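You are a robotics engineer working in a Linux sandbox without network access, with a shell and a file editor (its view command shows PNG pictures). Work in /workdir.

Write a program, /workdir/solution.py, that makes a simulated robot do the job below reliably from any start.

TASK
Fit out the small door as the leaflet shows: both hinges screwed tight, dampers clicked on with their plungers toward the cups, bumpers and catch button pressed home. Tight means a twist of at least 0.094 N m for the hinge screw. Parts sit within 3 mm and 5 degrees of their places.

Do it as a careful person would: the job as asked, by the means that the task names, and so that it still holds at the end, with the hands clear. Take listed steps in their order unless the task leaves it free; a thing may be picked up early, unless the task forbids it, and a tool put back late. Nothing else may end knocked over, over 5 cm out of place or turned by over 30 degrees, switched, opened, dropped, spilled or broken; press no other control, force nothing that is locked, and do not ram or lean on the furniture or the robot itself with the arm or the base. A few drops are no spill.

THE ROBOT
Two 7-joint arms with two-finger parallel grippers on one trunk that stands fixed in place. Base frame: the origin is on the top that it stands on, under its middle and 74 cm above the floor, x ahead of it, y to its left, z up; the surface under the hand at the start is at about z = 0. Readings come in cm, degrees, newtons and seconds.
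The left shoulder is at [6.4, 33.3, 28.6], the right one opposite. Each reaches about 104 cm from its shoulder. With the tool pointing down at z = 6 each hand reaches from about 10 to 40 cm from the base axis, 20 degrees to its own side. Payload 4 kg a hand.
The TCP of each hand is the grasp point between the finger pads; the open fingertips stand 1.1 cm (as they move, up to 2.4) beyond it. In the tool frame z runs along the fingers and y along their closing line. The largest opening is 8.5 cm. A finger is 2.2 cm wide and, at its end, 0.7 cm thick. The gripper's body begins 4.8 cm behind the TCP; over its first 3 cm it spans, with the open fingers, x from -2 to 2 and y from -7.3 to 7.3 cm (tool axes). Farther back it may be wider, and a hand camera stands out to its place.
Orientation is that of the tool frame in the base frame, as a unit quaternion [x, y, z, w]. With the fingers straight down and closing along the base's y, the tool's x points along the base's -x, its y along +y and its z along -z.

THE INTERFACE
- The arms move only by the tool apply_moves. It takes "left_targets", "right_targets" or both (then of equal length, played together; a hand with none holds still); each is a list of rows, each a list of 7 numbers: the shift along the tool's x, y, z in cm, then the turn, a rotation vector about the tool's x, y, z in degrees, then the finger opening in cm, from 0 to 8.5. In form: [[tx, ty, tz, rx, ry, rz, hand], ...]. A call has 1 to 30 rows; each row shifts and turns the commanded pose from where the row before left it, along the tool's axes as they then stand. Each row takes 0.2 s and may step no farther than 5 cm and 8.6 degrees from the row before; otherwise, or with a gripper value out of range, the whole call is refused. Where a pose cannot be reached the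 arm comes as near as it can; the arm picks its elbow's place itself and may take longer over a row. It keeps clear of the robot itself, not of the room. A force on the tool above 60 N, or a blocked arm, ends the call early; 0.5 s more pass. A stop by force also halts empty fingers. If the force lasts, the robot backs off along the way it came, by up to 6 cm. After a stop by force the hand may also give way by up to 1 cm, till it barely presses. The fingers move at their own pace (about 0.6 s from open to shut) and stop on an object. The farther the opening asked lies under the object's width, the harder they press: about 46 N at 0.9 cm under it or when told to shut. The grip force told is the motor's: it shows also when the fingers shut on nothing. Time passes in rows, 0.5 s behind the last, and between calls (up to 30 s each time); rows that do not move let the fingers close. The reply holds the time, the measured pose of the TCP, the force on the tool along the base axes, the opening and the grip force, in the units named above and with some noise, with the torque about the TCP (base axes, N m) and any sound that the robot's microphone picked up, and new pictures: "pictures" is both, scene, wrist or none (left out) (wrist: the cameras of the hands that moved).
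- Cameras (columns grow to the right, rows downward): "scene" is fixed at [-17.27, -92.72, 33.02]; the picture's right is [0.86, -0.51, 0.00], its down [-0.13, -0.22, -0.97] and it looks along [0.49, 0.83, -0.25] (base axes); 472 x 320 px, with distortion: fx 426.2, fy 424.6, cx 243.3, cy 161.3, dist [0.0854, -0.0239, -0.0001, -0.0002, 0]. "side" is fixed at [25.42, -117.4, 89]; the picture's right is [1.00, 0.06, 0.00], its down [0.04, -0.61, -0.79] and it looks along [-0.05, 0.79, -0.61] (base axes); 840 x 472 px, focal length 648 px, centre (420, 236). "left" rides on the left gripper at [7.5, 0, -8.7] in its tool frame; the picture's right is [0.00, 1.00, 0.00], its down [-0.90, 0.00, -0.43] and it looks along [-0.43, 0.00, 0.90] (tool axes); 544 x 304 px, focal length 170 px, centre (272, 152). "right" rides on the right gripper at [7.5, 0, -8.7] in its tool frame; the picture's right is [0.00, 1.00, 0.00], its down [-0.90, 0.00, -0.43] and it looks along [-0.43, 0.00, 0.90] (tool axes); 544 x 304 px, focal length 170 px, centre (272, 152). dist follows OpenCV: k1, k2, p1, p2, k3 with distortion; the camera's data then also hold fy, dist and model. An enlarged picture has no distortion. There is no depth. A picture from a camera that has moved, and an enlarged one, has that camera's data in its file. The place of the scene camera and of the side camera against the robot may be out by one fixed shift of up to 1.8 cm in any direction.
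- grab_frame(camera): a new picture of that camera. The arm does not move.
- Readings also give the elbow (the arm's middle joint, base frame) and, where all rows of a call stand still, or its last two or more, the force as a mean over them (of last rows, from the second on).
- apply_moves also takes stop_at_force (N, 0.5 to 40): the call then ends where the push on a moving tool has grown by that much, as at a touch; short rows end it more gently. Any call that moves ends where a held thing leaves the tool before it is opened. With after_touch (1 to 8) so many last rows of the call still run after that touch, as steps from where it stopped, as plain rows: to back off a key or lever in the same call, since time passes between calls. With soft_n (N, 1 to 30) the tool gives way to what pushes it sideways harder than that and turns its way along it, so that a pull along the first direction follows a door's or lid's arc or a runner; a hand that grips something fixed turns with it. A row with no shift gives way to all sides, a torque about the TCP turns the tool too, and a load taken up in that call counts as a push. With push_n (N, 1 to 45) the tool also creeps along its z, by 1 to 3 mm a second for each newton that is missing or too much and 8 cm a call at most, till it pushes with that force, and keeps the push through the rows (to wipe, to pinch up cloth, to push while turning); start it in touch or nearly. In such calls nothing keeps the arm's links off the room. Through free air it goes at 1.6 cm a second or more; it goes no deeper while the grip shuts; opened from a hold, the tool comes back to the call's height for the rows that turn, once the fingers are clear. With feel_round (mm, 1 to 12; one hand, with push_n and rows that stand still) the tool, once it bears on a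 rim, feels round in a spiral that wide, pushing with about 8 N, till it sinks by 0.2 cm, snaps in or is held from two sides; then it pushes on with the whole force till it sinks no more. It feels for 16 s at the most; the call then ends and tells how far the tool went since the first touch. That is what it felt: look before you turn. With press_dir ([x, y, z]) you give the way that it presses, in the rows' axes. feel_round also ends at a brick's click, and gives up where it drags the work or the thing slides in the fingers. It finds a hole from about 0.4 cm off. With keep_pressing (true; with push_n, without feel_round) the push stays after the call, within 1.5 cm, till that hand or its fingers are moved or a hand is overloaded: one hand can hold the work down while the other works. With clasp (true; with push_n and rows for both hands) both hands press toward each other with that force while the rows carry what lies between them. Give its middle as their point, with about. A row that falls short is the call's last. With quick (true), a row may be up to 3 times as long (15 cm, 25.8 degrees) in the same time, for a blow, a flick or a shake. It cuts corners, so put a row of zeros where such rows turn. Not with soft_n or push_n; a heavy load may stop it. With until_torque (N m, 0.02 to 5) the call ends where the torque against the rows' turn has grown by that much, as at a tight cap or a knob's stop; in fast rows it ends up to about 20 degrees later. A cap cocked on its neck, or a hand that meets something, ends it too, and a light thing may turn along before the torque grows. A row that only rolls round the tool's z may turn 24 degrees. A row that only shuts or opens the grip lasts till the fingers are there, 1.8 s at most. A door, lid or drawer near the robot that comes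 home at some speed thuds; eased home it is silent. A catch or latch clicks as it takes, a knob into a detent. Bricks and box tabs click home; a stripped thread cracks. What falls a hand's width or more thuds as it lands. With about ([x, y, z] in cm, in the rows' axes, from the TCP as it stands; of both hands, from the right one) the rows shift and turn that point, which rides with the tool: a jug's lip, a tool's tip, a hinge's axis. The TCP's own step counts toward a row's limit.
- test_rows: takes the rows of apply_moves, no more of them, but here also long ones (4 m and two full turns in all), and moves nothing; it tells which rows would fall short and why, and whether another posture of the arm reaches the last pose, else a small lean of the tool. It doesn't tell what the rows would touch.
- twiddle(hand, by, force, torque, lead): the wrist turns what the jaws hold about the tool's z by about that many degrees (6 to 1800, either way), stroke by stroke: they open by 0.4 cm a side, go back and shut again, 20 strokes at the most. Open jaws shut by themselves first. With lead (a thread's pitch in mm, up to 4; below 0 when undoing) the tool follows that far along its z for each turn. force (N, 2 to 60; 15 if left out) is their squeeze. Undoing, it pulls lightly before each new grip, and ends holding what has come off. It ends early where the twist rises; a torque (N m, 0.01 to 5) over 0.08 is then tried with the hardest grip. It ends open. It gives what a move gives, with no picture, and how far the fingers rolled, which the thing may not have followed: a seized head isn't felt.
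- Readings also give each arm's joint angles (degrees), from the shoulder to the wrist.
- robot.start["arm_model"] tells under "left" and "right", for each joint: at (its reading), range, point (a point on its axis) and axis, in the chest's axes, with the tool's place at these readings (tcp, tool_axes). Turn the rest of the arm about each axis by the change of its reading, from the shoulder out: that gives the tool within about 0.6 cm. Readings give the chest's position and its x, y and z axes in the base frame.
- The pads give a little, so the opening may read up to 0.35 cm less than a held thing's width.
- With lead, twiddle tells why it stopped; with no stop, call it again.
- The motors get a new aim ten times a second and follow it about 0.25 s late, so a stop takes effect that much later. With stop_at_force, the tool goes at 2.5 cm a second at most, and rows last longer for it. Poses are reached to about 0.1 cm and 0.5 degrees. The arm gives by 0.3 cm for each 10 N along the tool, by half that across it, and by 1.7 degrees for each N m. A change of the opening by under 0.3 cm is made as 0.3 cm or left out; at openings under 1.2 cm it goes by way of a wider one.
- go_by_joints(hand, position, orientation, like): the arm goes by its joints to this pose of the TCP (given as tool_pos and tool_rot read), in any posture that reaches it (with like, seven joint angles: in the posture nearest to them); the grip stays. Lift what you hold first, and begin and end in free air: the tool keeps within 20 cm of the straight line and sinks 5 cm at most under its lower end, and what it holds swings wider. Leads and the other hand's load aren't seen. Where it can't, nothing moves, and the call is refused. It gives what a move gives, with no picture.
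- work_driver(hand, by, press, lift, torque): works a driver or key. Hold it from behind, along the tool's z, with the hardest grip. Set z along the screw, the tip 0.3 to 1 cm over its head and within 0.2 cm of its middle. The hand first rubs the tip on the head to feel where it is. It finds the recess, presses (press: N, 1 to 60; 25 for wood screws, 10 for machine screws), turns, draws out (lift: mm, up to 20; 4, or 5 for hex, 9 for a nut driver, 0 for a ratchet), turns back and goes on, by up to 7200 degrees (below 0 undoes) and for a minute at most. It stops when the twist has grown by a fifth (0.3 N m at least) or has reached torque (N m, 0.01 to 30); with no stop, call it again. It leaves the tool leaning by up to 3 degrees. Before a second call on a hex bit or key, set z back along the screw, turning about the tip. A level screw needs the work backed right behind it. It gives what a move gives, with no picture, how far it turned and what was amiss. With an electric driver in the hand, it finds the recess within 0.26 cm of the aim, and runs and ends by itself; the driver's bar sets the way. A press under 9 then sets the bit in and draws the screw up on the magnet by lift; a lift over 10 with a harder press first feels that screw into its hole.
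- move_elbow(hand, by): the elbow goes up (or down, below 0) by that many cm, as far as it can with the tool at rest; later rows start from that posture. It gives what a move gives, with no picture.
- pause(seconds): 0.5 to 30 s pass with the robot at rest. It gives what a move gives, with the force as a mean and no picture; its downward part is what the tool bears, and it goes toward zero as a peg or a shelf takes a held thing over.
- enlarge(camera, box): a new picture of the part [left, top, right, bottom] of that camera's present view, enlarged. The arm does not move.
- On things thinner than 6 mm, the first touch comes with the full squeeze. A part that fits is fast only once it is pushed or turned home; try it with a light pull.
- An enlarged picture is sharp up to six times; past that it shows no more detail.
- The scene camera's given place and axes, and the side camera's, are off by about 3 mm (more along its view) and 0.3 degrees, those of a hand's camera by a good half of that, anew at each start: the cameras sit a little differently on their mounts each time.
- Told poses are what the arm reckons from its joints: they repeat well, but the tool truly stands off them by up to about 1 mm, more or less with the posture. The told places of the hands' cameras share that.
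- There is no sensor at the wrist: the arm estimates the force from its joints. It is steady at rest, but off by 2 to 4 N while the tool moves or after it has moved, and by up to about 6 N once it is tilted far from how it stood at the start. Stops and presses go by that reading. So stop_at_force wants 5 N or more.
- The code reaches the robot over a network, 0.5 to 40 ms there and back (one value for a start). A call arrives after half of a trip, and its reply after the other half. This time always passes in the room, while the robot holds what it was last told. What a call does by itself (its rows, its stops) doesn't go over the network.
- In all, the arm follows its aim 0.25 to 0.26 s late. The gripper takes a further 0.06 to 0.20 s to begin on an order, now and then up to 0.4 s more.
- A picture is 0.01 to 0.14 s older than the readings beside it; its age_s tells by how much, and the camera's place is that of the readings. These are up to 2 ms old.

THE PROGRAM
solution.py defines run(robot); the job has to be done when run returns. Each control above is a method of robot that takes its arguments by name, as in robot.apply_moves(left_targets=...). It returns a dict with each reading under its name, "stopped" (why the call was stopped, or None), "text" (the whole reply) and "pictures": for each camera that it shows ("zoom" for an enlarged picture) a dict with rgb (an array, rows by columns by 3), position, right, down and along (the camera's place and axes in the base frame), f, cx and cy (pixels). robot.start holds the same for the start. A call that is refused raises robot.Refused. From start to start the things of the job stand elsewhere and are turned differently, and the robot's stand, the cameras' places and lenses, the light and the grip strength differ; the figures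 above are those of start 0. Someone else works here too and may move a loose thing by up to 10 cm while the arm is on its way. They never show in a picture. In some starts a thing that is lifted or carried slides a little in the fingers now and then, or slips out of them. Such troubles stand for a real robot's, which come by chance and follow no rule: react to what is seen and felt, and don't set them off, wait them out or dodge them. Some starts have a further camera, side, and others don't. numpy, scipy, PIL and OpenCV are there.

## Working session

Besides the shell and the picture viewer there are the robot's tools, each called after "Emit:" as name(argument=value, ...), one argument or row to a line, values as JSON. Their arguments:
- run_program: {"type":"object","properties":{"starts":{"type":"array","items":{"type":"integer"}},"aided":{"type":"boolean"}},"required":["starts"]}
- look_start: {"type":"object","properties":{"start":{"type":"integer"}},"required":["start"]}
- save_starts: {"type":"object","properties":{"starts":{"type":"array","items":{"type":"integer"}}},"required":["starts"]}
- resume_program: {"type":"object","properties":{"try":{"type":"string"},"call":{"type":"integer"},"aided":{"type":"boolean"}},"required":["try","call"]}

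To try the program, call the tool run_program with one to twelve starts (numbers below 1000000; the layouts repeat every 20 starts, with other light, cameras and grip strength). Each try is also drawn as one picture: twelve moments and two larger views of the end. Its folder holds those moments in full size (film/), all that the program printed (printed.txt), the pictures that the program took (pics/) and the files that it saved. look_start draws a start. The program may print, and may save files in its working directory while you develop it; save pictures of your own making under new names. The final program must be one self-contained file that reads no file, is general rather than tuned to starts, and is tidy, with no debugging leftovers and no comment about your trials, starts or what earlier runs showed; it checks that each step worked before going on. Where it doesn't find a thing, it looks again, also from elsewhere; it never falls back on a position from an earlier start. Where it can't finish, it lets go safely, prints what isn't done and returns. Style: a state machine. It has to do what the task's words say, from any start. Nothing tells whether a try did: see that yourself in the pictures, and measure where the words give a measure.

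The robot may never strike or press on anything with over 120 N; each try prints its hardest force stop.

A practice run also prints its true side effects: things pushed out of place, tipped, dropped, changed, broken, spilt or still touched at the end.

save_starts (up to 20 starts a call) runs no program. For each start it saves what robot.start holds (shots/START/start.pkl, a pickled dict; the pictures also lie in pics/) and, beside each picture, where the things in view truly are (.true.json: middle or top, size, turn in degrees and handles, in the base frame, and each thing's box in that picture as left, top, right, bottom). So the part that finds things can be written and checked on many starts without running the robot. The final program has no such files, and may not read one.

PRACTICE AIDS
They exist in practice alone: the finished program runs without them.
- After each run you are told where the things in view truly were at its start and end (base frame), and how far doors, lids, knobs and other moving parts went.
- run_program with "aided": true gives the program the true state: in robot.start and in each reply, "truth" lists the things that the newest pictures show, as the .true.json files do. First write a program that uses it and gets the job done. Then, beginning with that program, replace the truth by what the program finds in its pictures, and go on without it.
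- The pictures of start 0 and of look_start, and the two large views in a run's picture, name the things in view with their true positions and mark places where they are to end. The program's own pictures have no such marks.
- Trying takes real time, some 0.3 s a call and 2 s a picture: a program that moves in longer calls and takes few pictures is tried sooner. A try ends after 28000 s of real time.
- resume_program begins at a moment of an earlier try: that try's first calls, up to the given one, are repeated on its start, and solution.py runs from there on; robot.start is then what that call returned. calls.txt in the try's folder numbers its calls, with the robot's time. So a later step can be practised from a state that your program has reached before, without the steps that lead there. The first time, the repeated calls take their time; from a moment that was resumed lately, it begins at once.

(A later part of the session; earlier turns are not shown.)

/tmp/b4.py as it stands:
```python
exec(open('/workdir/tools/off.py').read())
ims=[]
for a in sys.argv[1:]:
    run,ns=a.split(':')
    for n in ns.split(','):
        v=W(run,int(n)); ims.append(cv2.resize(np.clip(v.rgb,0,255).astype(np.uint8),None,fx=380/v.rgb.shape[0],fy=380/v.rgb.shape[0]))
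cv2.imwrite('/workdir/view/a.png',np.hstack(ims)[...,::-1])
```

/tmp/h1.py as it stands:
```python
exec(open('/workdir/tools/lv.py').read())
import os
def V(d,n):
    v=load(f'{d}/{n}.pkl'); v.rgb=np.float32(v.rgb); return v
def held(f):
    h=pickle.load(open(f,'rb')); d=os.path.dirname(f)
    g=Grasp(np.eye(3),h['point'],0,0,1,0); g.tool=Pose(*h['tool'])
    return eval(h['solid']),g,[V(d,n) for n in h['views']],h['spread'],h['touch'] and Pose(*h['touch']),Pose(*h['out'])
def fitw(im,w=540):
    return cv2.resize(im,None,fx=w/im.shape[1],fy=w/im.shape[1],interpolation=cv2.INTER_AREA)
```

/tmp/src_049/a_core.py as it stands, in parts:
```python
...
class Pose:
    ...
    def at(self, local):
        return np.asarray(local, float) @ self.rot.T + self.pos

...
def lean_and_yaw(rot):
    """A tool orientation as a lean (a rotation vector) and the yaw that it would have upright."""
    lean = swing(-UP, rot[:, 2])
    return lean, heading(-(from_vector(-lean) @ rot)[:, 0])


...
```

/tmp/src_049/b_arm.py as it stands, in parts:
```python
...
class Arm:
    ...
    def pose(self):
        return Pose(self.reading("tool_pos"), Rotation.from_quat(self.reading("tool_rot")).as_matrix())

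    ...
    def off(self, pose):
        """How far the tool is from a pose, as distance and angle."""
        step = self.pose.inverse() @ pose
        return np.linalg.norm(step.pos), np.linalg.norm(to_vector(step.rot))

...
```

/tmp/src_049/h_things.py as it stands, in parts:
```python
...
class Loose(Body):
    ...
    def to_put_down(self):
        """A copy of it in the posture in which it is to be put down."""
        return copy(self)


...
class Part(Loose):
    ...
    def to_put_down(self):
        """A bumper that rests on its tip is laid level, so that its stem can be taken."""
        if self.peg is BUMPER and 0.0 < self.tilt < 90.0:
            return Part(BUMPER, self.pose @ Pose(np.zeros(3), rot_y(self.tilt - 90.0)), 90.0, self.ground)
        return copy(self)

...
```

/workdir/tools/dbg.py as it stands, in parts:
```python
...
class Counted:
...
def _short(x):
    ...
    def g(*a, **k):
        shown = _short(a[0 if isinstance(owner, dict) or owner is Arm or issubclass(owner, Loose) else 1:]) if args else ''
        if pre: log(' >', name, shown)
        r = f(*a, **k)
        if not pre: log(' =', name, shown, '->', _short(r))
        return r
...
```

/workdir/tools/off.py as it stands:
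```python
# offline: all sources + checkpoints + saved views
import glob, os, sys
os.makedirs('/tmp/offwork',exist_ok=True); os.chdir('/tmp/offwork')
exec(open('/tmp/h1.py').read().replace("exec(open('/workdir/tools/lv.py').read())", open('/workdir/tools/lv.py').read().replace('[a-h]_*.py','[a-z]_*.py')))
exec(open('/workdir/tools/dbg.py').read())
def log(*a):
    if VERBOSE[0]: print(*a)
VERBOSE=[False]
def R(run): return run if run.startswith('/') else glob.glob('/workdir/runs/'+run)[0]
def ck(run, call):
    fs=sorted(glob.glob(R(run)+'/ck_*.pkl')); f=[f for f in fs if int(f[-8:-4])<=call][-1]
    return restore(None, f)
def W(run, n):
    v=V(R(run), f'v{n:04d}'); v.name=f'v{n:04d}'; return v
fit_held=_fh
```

```bash
cd /workdir && cat > /tmp/a3.py <<'E'
exec(open('/workdir/tools/off.py').read())
job=ck('049_start2012',2930)
h=job.holder; g=h.grasp; th=h.held
print(_short(th), _short(g), 'tips z', th.pose.at(g.tips)[:,2], [ _short(l) for l in job.room.loose])
t2=th.to_put_down(); hgt=t2.pose.pos[2]-t2.pose.at(t2.whole.corners)[:,2].min()
print(_short(t2), 'tips over ground', t2.pose.at(g.tips)[:,2]-t2.pose.pos[2]+hgt, lean_and_yaw((t2.pose@g.tool).rot))
E
python3 /tmp/a3.py; grep -h "SHORT" runs/049_start2004/log.txt | sed 's/.*-> //' | cut -c1-330 | sed -n '1,3p;14,18p'; grep -A3 -B6 "met something" runs/049_start2004/log.txt | grep stopped | cut -c1-250
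```

```text
bumper67@[ 36.23 -36.45   0.66]y7.5t67.0 Mw1.3c5.9 tips z [0.38 0.2 ] ['catch button0@[ 28.79 -32.61   2.65]y-0.0t0.0']
bumper90@[ 36.23 -36.45   0.66]y-96.1t90.0 tips over ground [ 0.48 -0.47] (array([  9.74, -29.46,   0.  ]), -13.953451784371667)
[ 14.67 -35.64   2.6 ] [34.64 20.   -0.  ] 119.99999999999999 [ 65.8  49.   15.6  77.3 -14.5  57.1 -78.3] 1 right hand would fall short: row 1 (row 1: joint 4 at its end (1 is at the shoulder); short by 13.8 cm and 12.0 degrees; another posture of the arm reaches the last pose)
[ 14.67 -35.64   2.6 ] [34.64 20.   -0.  ] 119.99999999999999 [ 79.4  47.   30.9  86.6 151.6 -54.  -10.1] 1 right hand would fall short: row 1 (row 1: joint 4 at its end (1 is at the shoulder); short by 28.4 cm and 53.0 degrees; another posture of the arm reaches the last pose)
[ 15.31 -36.75   5.44] [34.64 20.   -0.  ] 119.99999999999999 [ 79.4  47.   30.9  86.6 151.6 -54.  -10.1] 1 right hand would fall short: row 1 (row 1: joint 4 at its end (1 is at the shoulder); short by 28.5 cm and 52.0 degrees; another posture of the arm reaches the last pose)
[ 13.36 -32.77   2.73] [ 0. 20. -0.] 179.99999999999997 [-24.4  -0.7  25.1 103.1   0.1  78.    4.5] 1 left hand would fall short: row 1 (row 1: the arm would meet the other arm; short by 24.4 cm and 12.0 degrees; no clear posture reaches the last pose from here; it does with the tool turned by [-20.0,
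[ 13.36 -33.57   2.73] [ 0. 20. -0.] 179.99999999999997 [-24.4  -0.7  25.1 103.1   0.1  78.    4.5] 1 left hand would fall short: row 1 (row 1: the arm would meet the other arm; short by 25.3 cm and 13.0 degrees; no clear posture reaches the last pose from here; it does with the tool turned by [-20.0,
[ 13.36 -34.37   2.73] [ 0. 20. -0.] 179.99999999999997 [-24.4  -0.7  25.1 103.1   0.1  78.    4.5] 1 left hand would fall short: row 1 (row 1: the arm would meet the other arm; short by 26.3 cm and 13.0 degrees; no clear posture reaches the last pose from here; it does with the tool turned by [-20.0,
[ 13.36 -35.17   2.73] [ 0. 20. -0.] 179.99999999999997 [-24.4  -0.7  25.1 103.1   0.1  78.    4.5] 1 left hand would fall short: row 1 (row 1: the arm would meet the other arm; short by 27.1 cm and 13.0 degrees; no clear posture reaches the last pose from here; it does with the tool turned by [-10.0,
[ 14.05 -31.17   5.91] [ 0. 20. -0.] 179.99999999999997 [-24.4  -0.7  25.1 103.1   0.1  78.    4.5] 1 left hand would fall short: row 1 (row 1: the arm would meet the other arm; short by 23.2 cm and 12.0 degrees; no clear posture reaches the last pose from here; it does with the tool turned by [-20.0,
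```

```bash
cd /workdir && python3 /tmp/b4.py 049_start2004:742,775,873,885 && tools/lq 049_start2012 330 720 | cut -c1-170 | head -60
```

```text
333 = fit_seated_hinge (v0333 [39.6 4.16 2.15]y83.5 ) -> ([39.55 4.06 2.15]y81.4 0.36)
f0.02 349 = held (v0349) shift [ 0.08 -0. -0.02] turn [3.66 2.12 0. ] score 0.37
f-0.03 365 tugged False from [42.57 3.32 5.29] e [ 3.91 11.45 15. ] F [0.9 2.7 2.3] -> lag 4 dF 2.3
369 tugged False from [42.6 3.48 5.28] e [ 0.75 16.01 14. ] F [-0.9 0.3 4.5] -> lag 1 dF 0.7
373 tugged False from [42.5 3.15 5.26] e [ 3.07 5.9 12. ] F [0.3 0. 4. ] -> lag 3 dF 0.7
377 tugged False from [42.68 3.48 5.27] e [ 2.58 4.56 13. ] F [0.4 3.3 4.6] -> lag 4 dF 2.0
381 tugged False from [42.41 3. 5.26] e [ 0.24 2.34 12. ] F [1.1 2.5 2.7] -> lag 6 dF 2.0
385 tugged False from [42.58 3.3 5.28] e [ 4.91 9.45 14. ] F [-0.2 1. 2.7] -> lag 2 dF 1.6
388 TROUBLE the screw does not take hold
388 STATE FIT screw 1
394 = fit_seated_hinge (v0394 [39.55 4.06 2.15]y81.4 ) -> ([39.32 4.94 2.15]y80.6 0.08)
398 = fit_seated_hinge (v0398 [39.55 4.06 2.15]y81.4 ) -> ([39.84 4.19 2.15]y75.0 0.15)
403 = fit_door (v0403 [30.2 -3. 1.9]y173.3 ) -> [30.47 -2.92 1.9 ]y173.0
407 = fit_seated_hinge (v0407 [39.86 4.09 2.15]y81.1 ) -> ([39.87 4.15 2.15]y75.5 0.14)
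407 TROUBLE the hinge has moved in its cup
407 STATE SET_DOWN hinge 1
f-0.22 421 STATE SEEK hinge 1
431 = identify_small ([30.71 -0.93 1.9 ] . (screw)) -> screw80@[30.24 0.67 2.38]y-92.0t80.0
431 STATE SEEK hinge 1
440 = identify_large ([40.58 8.71 0. ] .) -> hinge@[39.5 4.43 2.19]y63.6t4.8
440 STATE CLEAR_AWAY hinge 1
440 > pick (left hinge@[39.5 4.43 2.19]y63.6t4.8 Mw1.5c1.7) lean [ 1. 1. -0.] yaw 63 spare [1.72]
445 = refit (hinge@[39.5 4.43 2.19]y63.6t4.8 v0445 .) -> 0.59
fNone 453 grip left 1.59 [ 1.3 -0.9 -0.8]
454 STATE SET_DOWN hinge 1
f-0.00 471 STATE SEEK hinge 1
479 = identify_large ([32.11 -2.67 1.9 ] .) -> hinge@[29.97 -6.89 3.39]y63.1t4.4
479 STATE PICK hinge 1
479 > pick (right hinge@[29.97 -6.89 3.39]y63.1t4.4 Fw1.5c0.0) lean [ 4. -2. 0.] yaw 63 spare [1.88]
488 = refit (hinge@[29.97 -6.89 3.39]y63.1t4.4 v0488 .) -> 0.50
fNone 496 grip right 1.59 [-0.3 2. -0.5]
497 STATE FIT hinge 1
f0.42 525 = held (v0525) shift [-0.24 0.04 0.43] turn [ 0.88 1.18 -0.23] score 0.52
f0.04 546 = fit_seated_hinge (v0546 [39.9 4.23 2.15]y83.0 ()) -> ([39.91 4.21 2.15]y81.9 0.44)
546 STATE PICK screw 1
547 SHORT [25.99 56.04 33. ] -> [ 18.38 -35.75 2.6 ] [-7.54 6.57 0. ] 48.960509508133214 [-12.5 -1.3 36.4 103.4 0.8 77.8 4.1] 1 left hand would fall short: row 1 (
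548 SHORT [25.99 56.04 33. ] -> [ 18.61 -35.49 5.87] [-7.54 6.57 0. ] 48.960509508133214 [-12.5 -1.3 36.4 103.4 0.8 77.8 4.1] 1 left hand would fall short: row 1 (
549 SHORT [25.99 56.04 33. ] -> [ 17.58 -30.4 2.6 ] [-9.75 2.23 0. ] -102.88909317606348 [-12.5 -1.3 36.4 103.4 0.8 77.8 4.1] 1 left hand would fall short: row 1 (
550 SHORT [25.99 56.04 33. ] -> [ 17.65 -30.06 5.87] [-9.75 2.23 0. ] -102.88909317606348 [-12.5 -1.3 36.4 103.4 0.8 77.8 4.1] 1 left hand would fall short: row 1 
550 > pick (right screw80@[30.24 0.67 2.38]y-92.0t80.0 Pw0.5c-0.1) lean [-0. 0. 0.] yaw -92 spare [2.]
556 = refit (screw80@[30.24 0.67 2.38]y-92.0t80.0 v0556 .) -> 0.81
f0.01 566 grip right 0.41 [0.5 1.7 0. ]
567 STATE PASS_OVER screw 1
577 = fit_offered (screw80@[30.41 0.45 2.38]y-91.8t80.0 [33.1 3.98 11. ]y-65.8t65.1 .) -> ([32.98 4.16 11.04]y-65.5t65.4 0.24)
fNone 586 grip left 0.89 [-0.3 -1.7 0.1]
591 STATE FIT screw 1
598 = fit_seated_hinge (v0598 [39.91 4.21 2.15]y81.9 ) -> ([39.78 4.36 2.15]y81.9 0.43)
f0.13 612 = held (v0612) shift [-0.07 -0. 0.13] turn [-0.27 0.96 -0.01] score 0.66
fNone 627 TROUBLE the screw slipped out of the fingers
627 STATE SEEK screw 1
631 = fit_seated_hinge (v0631 [39.78 4.36 2.15]y81.9 ) -> ([39.77 4.33 2.15]y82.3 0.45)
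631 = fit_standing (. [42.14 4.01 3.35]y82.3 v0631) -> ([41.99 3.95 3.35]y82.3 0.08)
631 = dropped_in (screw 1) -> False
none3.9,1.9 none3.4,1.9 none5.11,1.9 673 = identify_small ([20.68 5.54 1.9 ] . (screw)) -> screw80@[20.96 5.71 2.38]y-177.4t80.0
673 STATE PICK screw 1
677 > pick (right screw80@[ 21.86 -39.46 0.48]y-117.3t80.0 Mw0.9c0.5) lean [ 44. -23. 0.] yaw -117 spare [1.24]
686 = refit (screw80@[ 21.86 -39.46 0.48]y-117.3t80.0 v0686 .) -> 0.66
f-0.15 697 grip right 0.89 [ 2. -1.1 -4.3]
698 STATE SET_DOWN screw 1
f-0.03 712 STATE SEEK screw 1
```

View /workdir/view/a.png

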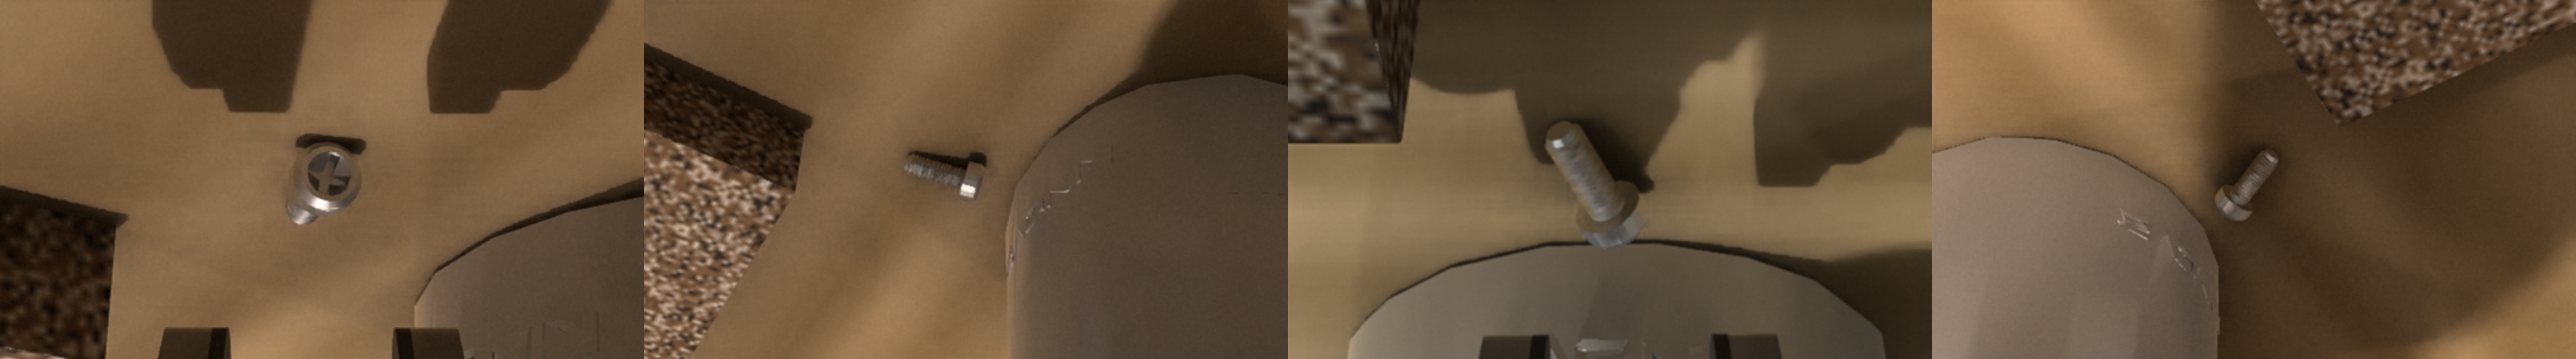

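```bash
cd /workdir && grep -n -i "force on the tool\|HELD \|above 60\|blocked" runs/049_*/log.txt | cut -c1-260; echo; tools/lq 049_start2019 985 1290 | cut -c1-150 | head -48
```

```text
runs/049_start2004/log.txt:25:[223 374s]    stopped apply_moves stopped in row 4 (left hand): the held thing left the tool; the commanded pose is now the measured one
runs/049_start2004/log.txt:38:[268 414s]  = held (v0268) shift [ 0.02  0.04 -0.02] turn [-0.05 -0.83 -0.42] score 0.45
runs/049_start2004/log.txt:50:[321 466s]  = held (v0321) shift [0.01 0.03 0.18] turn [-0.05 -4.16 -0.23] score 0.42
runs/049_start2004/log.txt:67:[404 554s]  = held (v0404) shift [-0.18 -0.01  0.12] turn [1.28 0.47 0.  ] score 0.63
runs/049_start2004/log.txt:106:[579 741s]  = held (v0579) shift [ 0.08 -0.02  0.21] turn [ 0.65 -0.23  0.06] score 0.42
runs/049_start2004/log.txt:126:[669 851s]  = held (v0669) shift [-0.1  -0.01  0.19] turn [ 0.68  0.61 -0.01] score 0.63
runs/049_start2004/log.txt:141:[754 924s]    stopped apply_moves stopped in row 3 (right hand): the held thing left the tool; the commanded pose is now the measured one
runs/049_start2005/log.txt:25:[219 315s]  = held (v0219) shift [-0.07 -0.01  0.09] turn [-0.25  0.8  -0.26] score 0.46
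runs/049_start2005/log.txt:37:[276 364s]  = held (v0276) shift [-0.04 -0.01  0.02] turn [-0.41 -0.27 -0.08] score 0.43
runs/049_start2005/log.txt:65:[412 536s]  = held (v0412) shift [-0.12  0.    0.25] turn [-1.19  0.25  0.02] score 0.67
runs/049_start2005/log.txt:111:[599 746s]  = held (v0599) shift [-0.14  0.01  0.26] turn [ 0.35  0.8  -0.02] score 0.36
runs/049_start2005/log.txt:148:[753 919s]  = held (v0753) shift [-0.12  0.01  0.19] turn [1.68 0.2  0.02] score 0.41
runs/049_start2005/log.txt:176:[877 1057s]  = held (v0877) shift [-0.14 -0.    0.22] turn [-1.57  0.76  0.01] score 0.56
runs/049_start2005/log.txt:254:[1174 1440s]  = held (v1174) shift [-0.09 -0.02  0.01] turn [-0.02  1.88  0.26] score 0.45
runs/049_start2005/log.txt:274:[1242 1505s]  = held (v1242) shift [ 0.04 -0.03 -0.12] turn [-0.12  2.29  0.47] score 0.50
runs/049_start2005/log.txt:309:[1377 1670s]  = held (v1377) shift [ 0.04 -0.02  0.05] turn [-2.38 -0.81  0.01] score 0.71
runs/049_start2005/log.txt:344:[1516 1837s]  = held (v1516) shift [-0.07 -0.03  0.15] turn [-0.82  2.87 -0.01] score 0.63
runs/049_start2005/log.txt:368:[1610 1940s]  = held (v1610) shift [0.07 0.   0.02] turn [-1.28  2.76  0.03] score 0.80
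runs/049_start2005/log.txt:391:[1798 2077s]  = held (v1798) shift [ 0.   -0.01 -0.02] turn [-0.56  0.41  0.  ] score 0.76
runs/049_start2009/log.txt:29:[229 329s]  = held (v0229) shift [-0.04  0.01  0.02] turn [ 0.44  0.96 -0.18] score 0.38
runs/049_start2009/log.txt:41:[286 377s]  = held (v0286) shift [-0.03 -0.03  0.  ] turn [-0.26  1.26  0.07] score 0.40
runs/049_start2009/log.txt:69:[419 523s]  = held (v0419) shift [-0.08 -0.01  0.08] turn [-1.58  0.28 -0.06] score 0.68
runs/049_start2009/log.txt:88:[523 620s]    stopped apply_moves stopped in row 5 (left hand): the force on the tool changed by as much as was asked; the commanded pose now lies on the row's line, as far along as the tool got
runs/049_start2009/log.txt:98:[551 652s]    stopped apply_moves stopped in row 14 (right hand): the held thing left the tool; the commanded pose is now the measured one
runs/049_start2009/log.txt:99:[551 652s]   HELD right [ 17.51 -30.02   4.66] -> [34.57  1.08  5.96] at [33.25 -1.32  6.73] [2.85 0.43] stopped in row 14 (right hand): the held thing left the tool; the commanded pose is now the measured one [ 27.   56.7 -31.1  
runs/049_start2009/log.txt:130:[694 813s]  = held (v0694) shift [0.01 0.01 0.21] turn [ 1.19 -0.53 -0.01] score 0.39
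runs/049_start2009/log.txt:161:[841 970s]  = held (v0841) shift [ 0.02 -0.01  0.04] turn [-0.99  0.1   0.01] score 0.69
runs/049_start2009/log.txt:201:[1008 1150s]  = held (v1008) shift [-0.14  0.02  0.19] turn [ 0.97  1.33 -0.01] score 0.66
runs/049_start2009/log.txt:264:[1248 1448s]  = held (v1248) shift [ 0.03 -0.02 -0.  ] turn [-0.5   1.62  0.26] score 0.76
runs/049_start2009/log.txt:283:[1316 1515s]  = held (v1316) shift [ 0.08  0.02 -0.19] turn [ 0.74  1.84 -0.12] score 0.62
runs/049_start2009/log.txt:303:[1389 1595s]  = held (v1389) shift [ 0.03  0.01 -0.07] turn [-0.81 -6.13  0.02] score 0.46
runs/049_start2009/log.txt:305:[1406 1610s]    stopped apply_moves stopped in row 6 (right hand): the held thing left the tool; the commanded pose is now the measured one
runs/049_start2009/log.txt:306:[1406 1610s]   HELD right [41.78 14.25  6.71] -> [40.25 -4.63 14.7 ] at [40.24 -4.6  14.73] [0.05 0.23] stopped in row 6 (right hand): the held thing left the tool; the commanded pose is now the measured one [  40.2   28.7    1.1
runs/049_start2009/log.txt:335:[1537 1766s]  = held (v1537) shift [ 0.02 -0.01 -0.15] turn [-0.03  1.83  0.01] score 0.51
runs/049_start2009/log.txt:386:[1718 1966s]  = held (v1718) shift [ 0.08 -0.02 -0.07] turn [-0.53 -0.31 -0.02] score 0.69
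runs/049_start2009/log.txt:417:[1825 2083s]  = held (v1825) shift [ 0.07 -0.01  0.12] turn [-0.72  0.63 -0.03] score 0.75
runs/049_start2010/log.txt:28:[249 394s]  = held (v0249) shift [0.05 0.06 0.09] turn [ 0.13 -0.53 -0.37] score 0.43
runs/049_start2010/log.txt:40:[305 443s]  = held (v0305) shift [0.   0.06 0.07] turn [ 0.06 -1.03 -0.45] score 0.44
runs/049_start2010/log.txt:70:[435 565s]  = held (v0435) shift [-0.08 -0.03  0.08] turn [ 1.43 -0.29  0.03] score 0.68
runs/049_start2010/log.txt:118:[652 820s]  = held (v0652) shift [-0.09  0.04  0.19] turn [-0.41  0.55  0.01] score 0.55
runs/049_start2010/log.txt:146:[781 964s]  = held (v0781) shift [-0.11 -0.03  0.16] turn [0.43 1.01 0.  ] score 0.74
runs/049_start2010/log.txt:158:[819 1009s]    stopped apply_moves stopped in row 1 (right hand): the force on the tool passed its limit at 60 N (the readings are from after the stop); the commanded pose is now the measured one
runs/049_start2010/log.txt:159:[819 1009s]   HELD right [ 14.8  -38.08   2.56] -> [ 14.8  -38.08   2.56] at [ 14.75 -38.15   2.69] [0.16 0.23] stopped in row 1 (right hand): the force on the tool passed its limit at 60 N (the readings are from after the stop);
runs/049_start2010/log.txt:189:[940 1149s]  = held (v0940) shift [-0.1  -0.03  0.14] turn [1.16 0.38 0.01] score 0.68
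runs/049_start2010/log.txt:252:[1171 1436s]  = held (v1171) shift [-0.03  0.05  0.02] turn [ 0.32  0.77 -0.23] score 0.69
runs/049_start2010/log.txt:273:[1240 1501s]  = held (v1240) shift [-0.02  0.05  0.05] turn [ 0.09 -1.2  -0.15] score 0.60
runs/049_start2010/log.txt:292:[1313 1590s]  = held (v1313) shift [-0.04  0.02  0.01] turn [ 0.22 -1.35 -0.02] score 0.45
runs/049_start2010/log.txt:327:[1447 1732s]  = held (v1447) shift [0.17 0.   0.02] turn [1.49 1.73 0.02] score 0.34
runs/049_start2010/log.txt:353:[1564 1862s]  = held (v1564) shift [-0.07  0.05  0.23] turn [-3.21  0.05  0.01] score 0.69
runs/049_start2011/log.txt:25:[228 325s]  = held (v0228) shift [-0.12  0.04  0.1 ] turn [-0.04  2.11 -0.37] score 0.40
runs/049_start2011/log.txt:37:[286 378s]  = held (v0286) shift [-0.04  0.02 -0.01] turn [ 0.52 -0.49 -0.12] score 0.48
runs/049_start2011/log.txt:51:[348 443s]  = held (v0348) shift [-0.02  0.01  0.06] turn [ 1.39 -0.6   0.01] score 0.49
runs/049_start2011/log.txt:80:[493 612s]  = held (v0493) shift [-0.11  0.01  0.19] turn [-1.42  0.07  0.01] score 0.58
runs/049_start2011/log.txt:108:[624 757s]  = held (v0624) shift [0.05 0.01 0.16] turn [ 0.7   0.52 -0.02] score 0.37
runs/049_start2011/log.txt:138:[753 900s]  = held (v0753) shift [-0.04  0.01  0.08] turn [0.27 0.73 0.  ] score 0.64
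runs/049_start2011/log.txt:201:[990 1209s]  = held (v0990) shift [ 0.06  0.04 -0.04] turn [0.65 4.03 0.22] score 0.33
runs/049_start2011/log.txt:222:[1063 1287s]  = held (v1063) shift [-0.05 -0.01 -0.02] turn [0.11 1.49 0.41] score 0.70
runs/049_start2011/log.txt:270:[1230 1511s]  = held (v1230) shift [ 0.05 -0.02 -0.07] turn [-1.95 -0.88 -0.01] score 0.42
runs/049_start2011/log.txt:312:[1397 1726s]  = held (v1397) shift [ 0.05 -0.03  0.02] turn [-0.42  0.22  0.01] score 0.35
runs/049_start2012/log.txt:27:[225 335s]  = held (v0225) shift [ 0.13  0.01 -0.27] turn [ 0.06 -5.77 -0.02] score 0.48
runs/049_start2012/log.txt:39:[281 385s]  = held (v0281) shift [ 0.1  -0.01  0.01] turn [-0.17 -1.19  0.19] score 0.47
runs/049_start2012/log.txt:52:[349 446s]  = held (v0349) shift [ 0.08 -0.   -0.02] turn [3.66 2.12 0.  ] score 0.37
runs/049_start2012/log.txt:95:[525 629s]  = held (v0525) shift [-0.24  0.04  0.43] turn [ 0.88  1.18 -0.23] score 0.52
runs/049_start2012/log.txt:116:[612 714s]  = held (v0612) shift [-0.07 -0.    0.13] turn [-0.27  0.96 -0.01] score 0.66
runs/049_start2012/log.txt:153:[793 922s]  = held (v0793) shift [-0.05 -0.    0.1 ] turn [-0.69  1.33  0.02] score 0.67
runs/049_start2012/log.txt:192:[949 1104s]  = held (v0949) shift [-0.04 -0.    0.12] turn [-0.41  1.08  0.  ] score 0.45
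runs/049_start2012/log.txt:216:[1181 1273s]  = held (v1181) shift [-0.    0.   -0.06] turn [3.27 1.29 0.02] score 0.37
runs/049_start2012/log.txt:297:[1473 1648s]  = held (v1473) shift [0.08 0.02 0.2 ] turn [-2.41 20.76 -0.  ] score 0.43
runs/049_start2012/log.txt:314:[1555 1732s]    stopped apply_moves stopped in row 1 (right hand): the held thing left the tool; the commanded pose is now the measured one
runs/049_start2012/log.txt:315:[1555 1732s]   HELD right [32.   -1.49  4.31] -> [32.   -1.49  4.31] at [32.07 -1.36  4.75] [0.47 0.28] stopped in row 1 (right hand): the held thing left the tool; the commanded pose is now the measured one [ 35.6  38.3 -21.4 11
runs/049_start2012/log.txt:334:[1628 1817s]  = held (v1628) shift [-0.1  -0.    0.15] turn [ 0.08  1.15 -0.  ] score 0.69
runs/049_start2012/log.txt:409:[2200 2617s]    stopped apply_moves stopped in row 1 (right hand): the held thing left the tool; the commanded pose is now the measured one
runs/049_start2012/log.txt:410:[2200 2617s]   HELD left [33.79  5.68 11.73] -> [33.79  5.68 11.73] at [33.83  5.75 11.73] [0.08 0.14] stopped in row 1 (right hand): the held thing left the tool; the commanded pose is now the measured one [ -9.6  53.3 -20.  111
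runs/049_start2012/log.txt:415:[2225 2643s]  = held (v2225) shift [-0.14  0.06  0.29] turn [-6.14  7.04 -0.01] score 0.22
runs/049_start2012/log.txt:418:[2246 2660s]  = held (v2246) shift [-0.   -0.    0.01] turn [-0.02 23.48  0.01] score 0.25
runs/049_start2012/log.txt:421:[2267 2676s]  = held (v2267) shift [ 0.15 -0.01 -0.22] turn [-0.45  1.52 -0.01] score 0.30
runs/049_start2012/log.txt:452:[2394 2809s]  = held (v2394) shift [-0.15 -0.    0.24] turn [ 0.67  0.86 -0.  ] score 0.56
runs/049_start2012/log.txt:515:[2627 3098s]  = held (v2627) shift [-0.02 -0.02  0.12] turn [0.24 0.28 0.2 ] score 0.71
runs/049_start2012/log.txt:543:[2765 3214s]  = held (v2765) shift [ 0.01  0.01 -0.02] turn [ 0.66  1.19 -0.65] score 0.73
runs/049_start2012/log.txt:562:[2834 3281s]  = held (v2834) shift [-0.11 -0.01 -0.  ] turn [ 1.22 -0.13  0.01] score 0.75
runs/049_start2014/log.txt:27:[214 301s]  = held (v0214) shift [ 0.02  0.04 -0.16] turn [-0.02 -2.75  0.01] score 0.45
runs/049_start2014/log.txt:39:[273 351s]  = held (v0273) shift [ 0.13  0.03 -0.2 ] turn [-0.15 -3.45  0.09] score 0.46
runs/049_start2014/log.txt:68:[417 512s]  = held (v0417) shift [-0.12  0.03  0.22] turn [-1.01  1.57  0.01] score 0.70
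runs/049_start2014/log.txt:96:[549 663s]  = held (v0549) shift [-0.09  0.04  0.22] turn [-1.06  0.79 -0.01] score 0.68
runs/049_start2014/log.txt:118:[630 740s]    stopped apply_moves stopped in row 1 (right hand): the held thing left the tool; the commanded pose is now the measured one
runs/049_start2014/log.txt:119:[630 740s]   HELD right [29.76 -2.22  6.33] -> [ 26. -56.  33.] at [29.67 -2.47  6.43] [59.87 81.83] stopped in row 1 (right hand): the held thing left the tool; the commanded pose is now the measured one [ 42.2  32.9 -13.5 116.6
runs/049_start2014/log.txt:120:[630 740s] TROUBLE the right arm was held up on its way
runs/049_start2014/log.txt:137:[711 835s]  = held (v0711) shift [-0.1   0.03  0.21] turn [-0.82 -0.23 -0.  ] score 0.52
runs/049_start2014/log.txt:166:[842 968s]  = held (v0842) shift [-0.13  0.03  0.35] turn [-1.75 -0.07  0.01] score 0.75
runs/049_start2014/log.txt:229:[1082 1270s]  = held (v1082) shift [-0.04  0.04 -0.  ] turn [ 0.06 -0.16 -0.23] score 0.82
runs/049_start2014/log.txt:249:[1150 1334s]  = held (v1150) shift [ 0.01  0.05 -0.02] turn [ 0.05 -0.08 -0.33] score 0.60
runs/049_start2014/log.txt:291:[1357 1553s]  = held (v1357) shift [-0.02  0.03  0.14] turn [ 0.07 -0.22 -0.01] score 0.76
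runs/049_start2014/log.txt:330:[1460 1682s]  = held (v1460) shift [ 0.02 -0.02  0.03] turn [-1.96 -0.64 -0.02] score 0.53
runs/049_start2014/log.txt:363:[1576 1819s]  = held (v1576) shift [-0.1   0.06 -0.03] turn [ 2.08  0.16 -0.02] score 0.65
runs/049_start2015/log.txt:25:[228 348s]  = held (v0228) shift [ 0.09 -0.03 -0.1 ] turn [-0.13 -0.03 -0.03] score 0.47
runs/049_start2015/log.txt:38:[289 412s]  = held (v0289) shift [ 0.03 -0.03 -0.02] turn [-0.01  0.88  0.1 ] score 0.47
runs/049_start2015/log.txt:51:[350 470s]  = held (v0350) shift [-0.   -0.03  0.03] turn [-3.1   2.19  0.02] score 0.40
runs/049_start2015/log.txt:81:[479 598s]  = held (v0479) shift [-0.24  0.07  0.38] turn [0.91 0.26 0.01] score 0.35
runs/049_start2015/log.txt:117:[650 776s]  = held (v0650) shift [-0.12  0.07  0.18] turn [1.21 0.6  0.02] score 0.59
runs/049_start2015/log.txt:151:[821 950s]  = held (v0821) shift [-0.15  0.06  0.17] turn [ 2.03 -2.5  -0.05] score 0.35
runs/049_start2015/log.txt:215:[1067 1259s]  = held (v1067) shift [ 0.09  0.01 -0.13] turn [ 1.02  1.25 -0.1 ] score 0.57
runs/049_start2015/log.txt:236:[1140 1346s]  = held (v1140) shift [-0.06  0.08 -0.05] turn [1.05 1.92 0.09] score 0.51
runs/049_start2015/log.txt:256:[1216 1425s]  = held (v1216) shift [-0.01 -0.02 -0.02] turn [ 2.09 14.57 -0.01] score 0.34
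runs/049_start2015/log.txt:258:[1235 1439s]  = held (v1235) shift [ 0.01  0.   -0.  ] turn [-0.41  1.55 -0.  ] score 0.34
runs/049_start2015/log.txt:311:[1488 1681s]  = held (v1488) shift [-0.07  0.05  0.04] turn [ 0.11 -0.62  0.01] score 0.32
runs/049_start2015/log.txt:371:[1736 1957s]  = held (v1736) shift [ 0.08  0.07 -0.02] turn [0.9  1.28 0.  ] score 0.41
runs/049_start2015/log.txt:431:[1969 2300s]  = held (v1969) shift [-0.06  0.06  0.11] turn [1.18 0.16 0.01] score 0.69
runs/049_start2016/log.txt:63:[723 897s]  = held (v0723) shift [ 0.08 -0.01 -0.12] turn [ 0.02 -3.03  0.29] score 0.40
runs/049_start2016/log.txt:75:[782 944s]  = held (v0782) shift [ 0.01 -0.03  0.01] turn [-0.91  0.05  0.43] score 0.41
runs/049_start2016/log.txt:127:[1167 1426s]  = held (v1167) shift [-0.09 -0.    0.17] turn [-0.35  0.72 -0.01] score 0.37
runs/049_start2016/log.txt:155:[1292 1578s]  = held (v1292) shift [-0.2  -0.01  0.26] turn [ 5.87  0.12 -0.01] score 0.50
runs/049_start2016/log.txt:185:[1439 1740s]  = held (v1439) shift [-0.17 -0.    0.23] turn [ 0.83  1.06 -0.01] score 0.40
runs/049_start2016/log.txt:223:[1588 1928s]  = held (v1588) shift [-0.2  -0.    0.21] turn [ 0.86 -0.84  0.01] score 0.64
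runs/049_start2016/log.txt:286:[1822 2219s]  = held (v1822) shift [-0.03 -0.02 -0.01] turn [-0.33  0.95  0.59] score 0.73
runs/049_start2016/log.txt:306:[1889 2285s]  = held (v1889) shift [-0.01 -0.03  0.01] turn [0.36 0.45 0.08] score 0.58
runs/049_start2016/log.txt:325:[1961 2356s]  = held (v1961) shift [-0.09 -0.03 -0.04] turn [-2.5  -0.54  0.01] score 0.46
runs/049_start2016/log.txt:345:[2038 2425s]  = held (v2038) shift [-0.12 -0.01  0.01] turn [-0.43 -0.2   0.04] score 0.77
runs/049_start2016/log.txt:477:[2254 2670s]  = held (v2254) shift [-0.03 -0.    0.05] turn [-0.03 -1.1   0.  ] score 0.81
runs/049_start2017/log.txt:26:[226 353s]  = held (v0226) shift [-0.04 -0.02 -0.01] turn [ 0.1  -0.25  0.19] score 0.46
runs/049_start2017/log.txt:38:[283 403s]  = held (v0283) shift [-0.08 -0.01  0.  ] turn [-0.45 -0.5   0.26] score 0.47
runs/049_start2017/log.txt:51:[346 466s]  = held (v0346) shift [0.08 0.04 0.02] turn [ 0.75  1.07 -0.  ] score 0.48
runs/049_start2017/log.txt:64:[407 520s]  = held (v0407) shift [0.05 0.04 0.03] turn [-2.31  1.81  0.02] score 0.31
runs/049_start2017/log.txt:81:[490 611s]  = held (v0490) shift [-0.22  0.02  0.26] turn [-1.58  0.14 -0.  ] score 0.72
runs/049_start2017/log.txt:109:[620 763s]  = held (v0620) shift [-0.16  0.02  0.27] turn [-1.23 -0.62 -0.  ] score 0.65
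runs/049_start2017/log.txt:172:[858 1066s]  = held (v0858) shift [-0.05  0.06 -0.12] turn [ 0.45  1.83 -0.02] score 0.76
runs/049_start2017/log.txt:192:[928 1138s]  = held (v0928) shift [-0.08  0.03  0.02] turn [ 0.67  1.28 -0.38] score 0.61
runs/049_start2017/log.txt:212:[1000 1210s]  = held (v1000) shift [ 0.03  0.03 -0.  ] turn [-1.    1.84  0.01] score 0.68
runs/049_start2017/log.txt:237:[1105 1326s]  = held (v1105) shift [ 0.12  0.01 -0.15] turn [-1.12 -0.77 -0.01] score 0.64
runs/049_start2017/log.txt:257:[1175 1392s]  = held (v1175) shift [0.03 0.03 0.01] turn [1.13 0.86 0.  ] score 0.78
runs/049_start2018/log.txt:33:[217 342s]    stopped apply_moves stopped in row 4 (left hand): the force on the tool changed by as much as was asked; the commanded pose now lies on the row's line, as far along as the tool got
runs/049_start2018/log.txt:35:[226 349s]  = held (v0226) shift [0.14 0.01 0.21] turn [ -0.28 -14.86   0.46] score 0.47
runs/049_start2018/log.txt:37:[245 363s]  = held (v0245) shift [-0.25  0.01  0.29] turn [ 0.07  5.86 -0.24] score 0.39
runs/049_start2018/log.txt:49:[307 413s]  = held (v0307) shift [ 0.02  0.08 -0.1 ] turn [ 0.15 -2.08 -0.08] score 0.40
runs/049_start2018/log.txt:80:[442 554s]  = held (v0442) shift [-0.1   0.06  0.23] turn [-0.64 -0.01 -0.01] score 0.59
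runs/049_start2018/log.txt:113:[583 708s]  = held (v0583) shift [-0.22  0.06  0.16] turn [-0.16  1.49  0.02] score 0.61
runs/049_start2018/log.txt:143:[711 840s]  = held (v0711) shift [-0.14  0.06  0.2 ] turn [-1.04 -0.62  0.04] score 0.58
runs/049_start2018/log.txt:171:[842 972s]  = held (v0842) shift [-0.13  0.07  0.19] turn [-1.17  0.68  0.03] score 0.62
runs/049_start2018/log.txt:184:[942 1050s]  = held (v0942) shift [ 0.01 -0.01 -0.08] turn [2.47 5.69 0.02] score 0.55
runs/049_start2018/log.txt:187:[963 1066s]  = held (v0963) shift [-0.02  0.    0.03] turn [-0.16  0.02  0.02] score 0.57
runs/049_start2018/log.txt:241:[1167 1333s]    stopped apply_moves stopped in row 3 (right hand): the force on the tool changed by as much as was asked; the commanded pose now lies on the row's line, as far along as the tool got
runs/049_start2018/log.txt:252:[1248 1419s]  = held (v1248) shift [0.   0.06 0.05] turn [ 0.53  0.19 -0.45] score 0.69
runs/049_start2018/log.txt:271:[1320 1494s]  = held (v1320) shift [-0.08  0.    0.09] turn [ 0.01  0.08 -0.22] score 0.97
runs/049_start2018/log.txt:292:[1403 1569s]  = held (v1403) shift [ 0.08 -0.    0.01] turn [ 0.39 -0.06  0.01] score 0.80
runs/049_start2018/log.txt:328:[1536 1737s]  = held (v1536) shift [-0.05  0.07  0.05] turn [ 0.71 -0.3   0.04] score 0.75
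runs/049_start2018/log.txt:358:[1670 1888s]  = held (v1670) shift [-0.08  0.06  0.09] turn [0.17 1.07 0.03] score 0.78
runs/049_start2018/log.txt:381:[1852 2025s]  = held (v1852) shift [-0.01  0.   -0.01] turn [-0.61  0.44 -0.  ] score 0.77
runs/049_start2019/log.txt:25:[229 355s]  = held (v0229) shift [0.02 0.03 0.05] turn [ 0.3  -0.16 -0.23] score 0.52
runs/049_start2019/log.txt:37:[286 404s]  = held (v0286) shift [-0.11  0.04  0.03] turn [ 0.15  0.17 -0.09] score 0.35
runs/049_start2019/log.txt:66:[414 537s]  = held (v0414) shift [-0.15  0.03  0.25] turn [-1.01 -0.33 -0.02] score 0.72
runs/049_start2019/log.txt:99:[569 697s]  = held (v0569) shift [-0.18  0.03  0.18] turn [-0.01  0.43  0.03] score 0.40
runs/049_start2019/log.txt:127:[695 827s]  = held (v0695) shift [-0.13  0.02  0.11] turn [-0.27  0.34  0.03] score 0.66
runs/049_start2019/log.txt:173:[879 1064s]  = held (v0879) shift [-0.12  0.03  0.2 ] turn [0.01 0.2  0.03] score 0.38
runs/049_start2019/log.txt:290:[1329 1481s]    stopped apply_moves stopped in row 3 (right hand): the force on the tool changed by as much as was asked; the commanded pose now lies on the row's line, as far along as the tool got
runs/049_start2019/log.txt:301:[1411 1563s]  = held (v1411) shift [ 0.08  0.04 -0.04] turn [-0.06  0.27  0.03] score 0.88
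runs/049_start2019/log.txt:324:[1503 1658s]  = held (v1503) shift [-0.05  0.07 -0.02] turn [ 0.27  0.02 -0.23] score 0.83
runs/049_start2019/log.txt:344:[1583 1730s]  = held (v1583) shift [-0.04  0.06 -0.03] turn [-6.41 -1.69 -0.02] score 0.56
runs/049_start2019/log.txt:347:[1615 1754s]  = held (v1615) shift [0.01 0.03 0.01] turn [ 5.2   1.28 -0.01] score 0.56
runs/049_start2019/log.txt:371:[1815 1897s]  = held (v1815) shift [ 0.01  0.01 -0.02] turn [ 1.11 -0.44  0.03] score 0.50
runs/049_start2019/log.txt:405:[2035 2074s]  = held (v2035) shift [-0.03  0.03 -0.01] turn [-0.06  1.39  0.01] score 0.37
runs/049_start2019/log.txt:444:[2185 2238s]  = held (v2185) shift [-0.04  0.    0.08] turn [-0.27 -2.37 -0.01] score 0.68
runs/049_start2019/log.txt:501:[2380 2520s]  = held (v2380) shift [-0.    0.04 -0.08] turn [1.53 1.91 0.03] score 0.61

986 stopped work_driver the twist has grown
989 STATE DRIVE screw 3
f-0.02 1002 = tap_driver (screw 3 .) -> -0.02
1005 = find_bit (v1005 [ 0.07 0.19 19.7 ]) -> [ 0.07 0.17 19.7 ]
1010 = fit_seated_hinge (v1010 [20.58 -6.79 2.15]y100.5 ) -> ([20.75 -6.88 2.15]y101.6 0.20)
1015 = fit_seated_hinge (v1015 [20.58 -6.79 2.15]y100.5 ) -> ([20.54 -6.7 2.15]y101.2 0.22)
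1020 = fit_door (v1020 [ 30.78 -12.67 1.9 ]y-166.5 ) -> [ 30.69 -12.77 1.9 ]y-166.7
1025 = fit_seated_hinge (v1025 [20.5 -6.85 2.15]y100.3 ) -> ([20.55 -6.73 2.15]y101.1 0.20)
1025 TROUBLE the place of screw 3 is not to be seen
1025 STATE DRIVE screw 3
f-0.01 1038 = tap_driver (screw 3 .) -> -0.01
1041 = find_bit (v1041 [ 0.07 0.17 19.69]) -> [ 0.07 0.17 19.69]
1046 = fit_seated_hinge (v1046 [20.5 -6.85 2.15]y100.3 ) -> ([20.73 -6.87 2.15]y101.5 0.20)
1051 = fit_seated_hinge (v1051 [20.5 -6.85 2.15]y100.3 ) -> ([20.59 -6.72 2.15]y101.4 0.23)
1056 = fit_door (v1056 [ 30.69 -12.77 1.9 ]y-166.7 ) -> [ 30.7 -12.76 1.9 ]y-166.7
1061 = fit_seated_hinge (v1061 [20.51 -6.85 2.15]y100.3 ) -> ([20.6 -6.67 2.15]y102.1 0.23)
1061 TROUBLE the place of screw 3 is not to be seen
1061 STATE DRIVE screw 3
f0.02 1074 = tap_driver (screw 3 .) -> 0.02
1077 = find_bit (v1077 [ 0.07 0.17 19.71]) -> [ 0.05 0.17 19.71]
1082 = fit_seated_hinge (v1082 [20.51 -6.85 2.15]y100.3 ) -> ([20.76 -6.82 2.15]y102.1 0.19)
1087 = fit_seated_hinge (v1087 [20.51 -6.85 2.15]y100.3 ) -> ([20.57 -6.72 2.15]y101.3 0.24)
1092 = fit_door (v1092 [ 30.7 -12.76 1.9 ]y-166.7 ) -> [ 30.7 -12.77 1.9 ]y-166.7
1097 = fit_seated_hinge (v1097 [20.52 -6.85 2.15]y100.3 ) -> ([20.76 -6.81 2.15]y102.7 0.19)
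1097 TROUBLE the place of screw 3 is not to be seen
1097 STATE DRIVE screw 3
f0.02 1110 = tap_driver (screw 3 .) -> 0.02
1113 = find_bit (v1113 [ 0.05 0.17 19.73]) -> [ 0.05 0.15 19.73]
1118 = fit_seated_hinge (v1118 [20.52 -6.85 2.15]y100.3 ) -> ([20.56 -6.71 2.15]y101.1 0.25)
1123 = fit_seated_hinge (v1123 [20.52 -6.85 2.15]y100.3 ) -> ([20.56 -6.72 2.15]y101.3 0.19)
1128 = fit_door (v1128 [ 30.7 -12.77 1.9 ]y-166.7 ) -> [ 30.71 -12.78 1.9 ]y-166.7
1133 = fit_seated_hinge (v1133 [20.53 -6.87 2.15]y100.3 ) -> ([20.58 -6.72 2.15]y101.1 0.20)
1133 TROUBLE the place of screw 3 is not to be seen
1133 STATE DRIVE screw 3
f-0.01 1147 = tap_driver (screw 3 .) -> -0.01
1150 = find_bit (v1150 [ 0.05 0.15 19.72]) -> [ 0.05 0.15 19.72]
1155 = fit_seated_hinge (v1155 [20.53 -6.87 2.15]y100.3 ) -> ([20.52 -6.74 2.15]y101.2 0.25)
1160 = fit_seated_hinge (v1160 [20.53 -6.87 2.15]y100.3 ) -> ([20.58 -6.7 2.15]y101.2 0.22)
1165 = fit_door (v1165 [ 30.71 -12.78 1.9 ]y-166.7 ) -> [ 30.71 -12.78 1.9 ]y-166.7
1170 = fit_seated_hinge (v1170 [20.53 -6.86 2.15]y100.3 ) -> ([20.57 -6.71 2.15]y101.2 0.20)
1170 TROUBLE the place of screw 3 is not to be seen
1170 STATE DRIVE screw 3
f0.01 1184 = tap_driver (screw 3 .) -> 0.01
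1187 = find_bit (v1187 [ 0.05 0.15 19.73]) -> [ 0.05 0.13 19.73]
1192 = fit_seated_hinge (v1192 [20.53 -6.86 2.15]y100.3 ) -> ([20.73 -6.87 2.15]y101.9 0.18)
1197 = fit_seated_hinge (v1197 [20.53 -6.86 2.15]y100.3 ) -> ([20.75 -6.77 2.15]y102.4 0.20)
1202 = fit_door (v1202 [ 30.71 -12.78 1.9 ]y-166.7 ) -> [ 30.7 -12.78 1.9 ]y-166.7
1207 = fit_seated_hinge (v1207 [20.51 -6.86 2.15]y100.3 ) -> ([20.55 -6.74 2.15]y101.0 0.21)
```

```bash
cd /workdir && sed -n 152,162p runs/049_start2010/log.txt | cut -c1-200; python3 /tmp/b4.py 049_start2019:1010,1015,1118 049_start2010:809 2>&1 | tail -1; ls runs/049_start2010 | grep "^v08[01].*png"; sed -n '/^def fit_seated_hinge/,/^def /p;/^def clarity/,/^def /p' src/*.py; grep -n "^CLEAR\|^FAINT\|^HIDDEN" src/*.py
```

```text
[803 981s]   SHORT [23.47  9.54  7.29] -> [ 14.79 -39.33   5.43] [40. -0.  0.] -90.00000000000001 [ 76.3  37.7  14.4 102.1 -14.8  42.3 -92.8] 1 right hand would fall short: row 1 (row 1: joint 4 at it
[803 981s]  > pick (right screw80@[ 14.27 -37.4    0.48]y15.1t80.0 Mw1.7c4.1) lean [40. -0.  0.] yaw -90 spare [1.08]
[804 983s]   way right [23.47  9.54  7.29] -> [ 14.79 -39.33   5.43] [40. -0.  0.] -90 None 2.9s
[804 983s]   way right [23.47  9.54  7.29] -> [ 14.79 -39.33   5.43] [40. -0.  0.] -90 3 2.6s
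[808 1000s]  = refit (screw80@[ 14.27 -37.4    0.48]y15.1t80.0 v0808 .) -> 0.75
[817 1007s]    feel right [ 14.8  -38.08   2.6 ] -> -0.06 | (1,2,-2;0) (-1,2,-0;1) (-2,2,12;3) (-3,1,24;10) (-2,-0,-1;1)
[819 1009s]    stopped apply_moves stopped in row 1 (right hand): the force on the tool passed its limit at 60 N (the readings are from after the stop); the commanded pose is now the measured one
[819 1009s]   HELD right [ 14.8  -38.08   2.56] -> [ 14.8  -38.08   2.56] at [ 14.75 -38.15   2.69] [0.16 0.23] stopped in row 1 (right hand): the force on the tool passed its limit at 60 N (the readi
[819 1009s]    grip right 0.42 [ 1.2  1.1 -0.5]
[820 1010s] TROUBLE the screw did not come between the fingers
[820 1010s] STATE SEEK screw 4 cpu 111
FileNotFoundError: [Errno 2] No such file or directory: '/workdir/runs/049_start2010/v0809.pkl'
v0808.png
def clarity(solid, pose, sights):
    """How much more the pictures look like edges at a shape's visible edges than beside them."""
    table = np.vstack([sight.probe(solid, pose, 0.35, 0.015)[2] for sight in sights])
    table = ndimage.maximum_filter1d(table[np.ptp(table, axis=1) > 0], 5, axis=1)
    return float(table[:, table.shape[1] // 2].mean() - table.mean()) if len(table) > 15 else 0.0


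def slide(pose):
def fit_seated_hinge(view, seat, known):
    """The seat of a hinge in the door, and how clearly it shows. Until it
    is screwed down, it may turn in its cup and its arm sags a little."""
    def settle(guess, spread):
        def place(x):
            return slide(guess)(x) @ Pose(CUP, rot_y(1.5 + x[3])) @ Pose(-CUP)

        pose, _ = fit(HINGE, place, spread, sights)
        return Pose(np.r_[pose.pos[:2], seat.pos[2]], rot_z(pose.yaw)), clarity(HINGE, pose, sights)

    sights = [Sight(view, None, [*known, Body(DOOR, seat.raised(-FLANGE - 0.03))])]
    found = [settle(seat.nudged(turned=(0.0, 0.0, yaw)), (0.6, 0.6, 3.0, 2.0)) for yaw in range(-6, 7, 3)]
    found += [settle(pose, (0.25, 0.25, 2.0, 2.0)) for pose in [seat] + [pose for pose, _ in found]]
    return max(found, key=lambda entry: entry[1])


def fit_door(view, guess, known):
src/f_fit.py:31:HIDDEN = 0.25             # what a hidden edge counts in a fit
src/f_fit.py:109:CLEAR, FAINT = 0.26, 0.09      # the clarity from which on a large and a small shape are taken to be there
```

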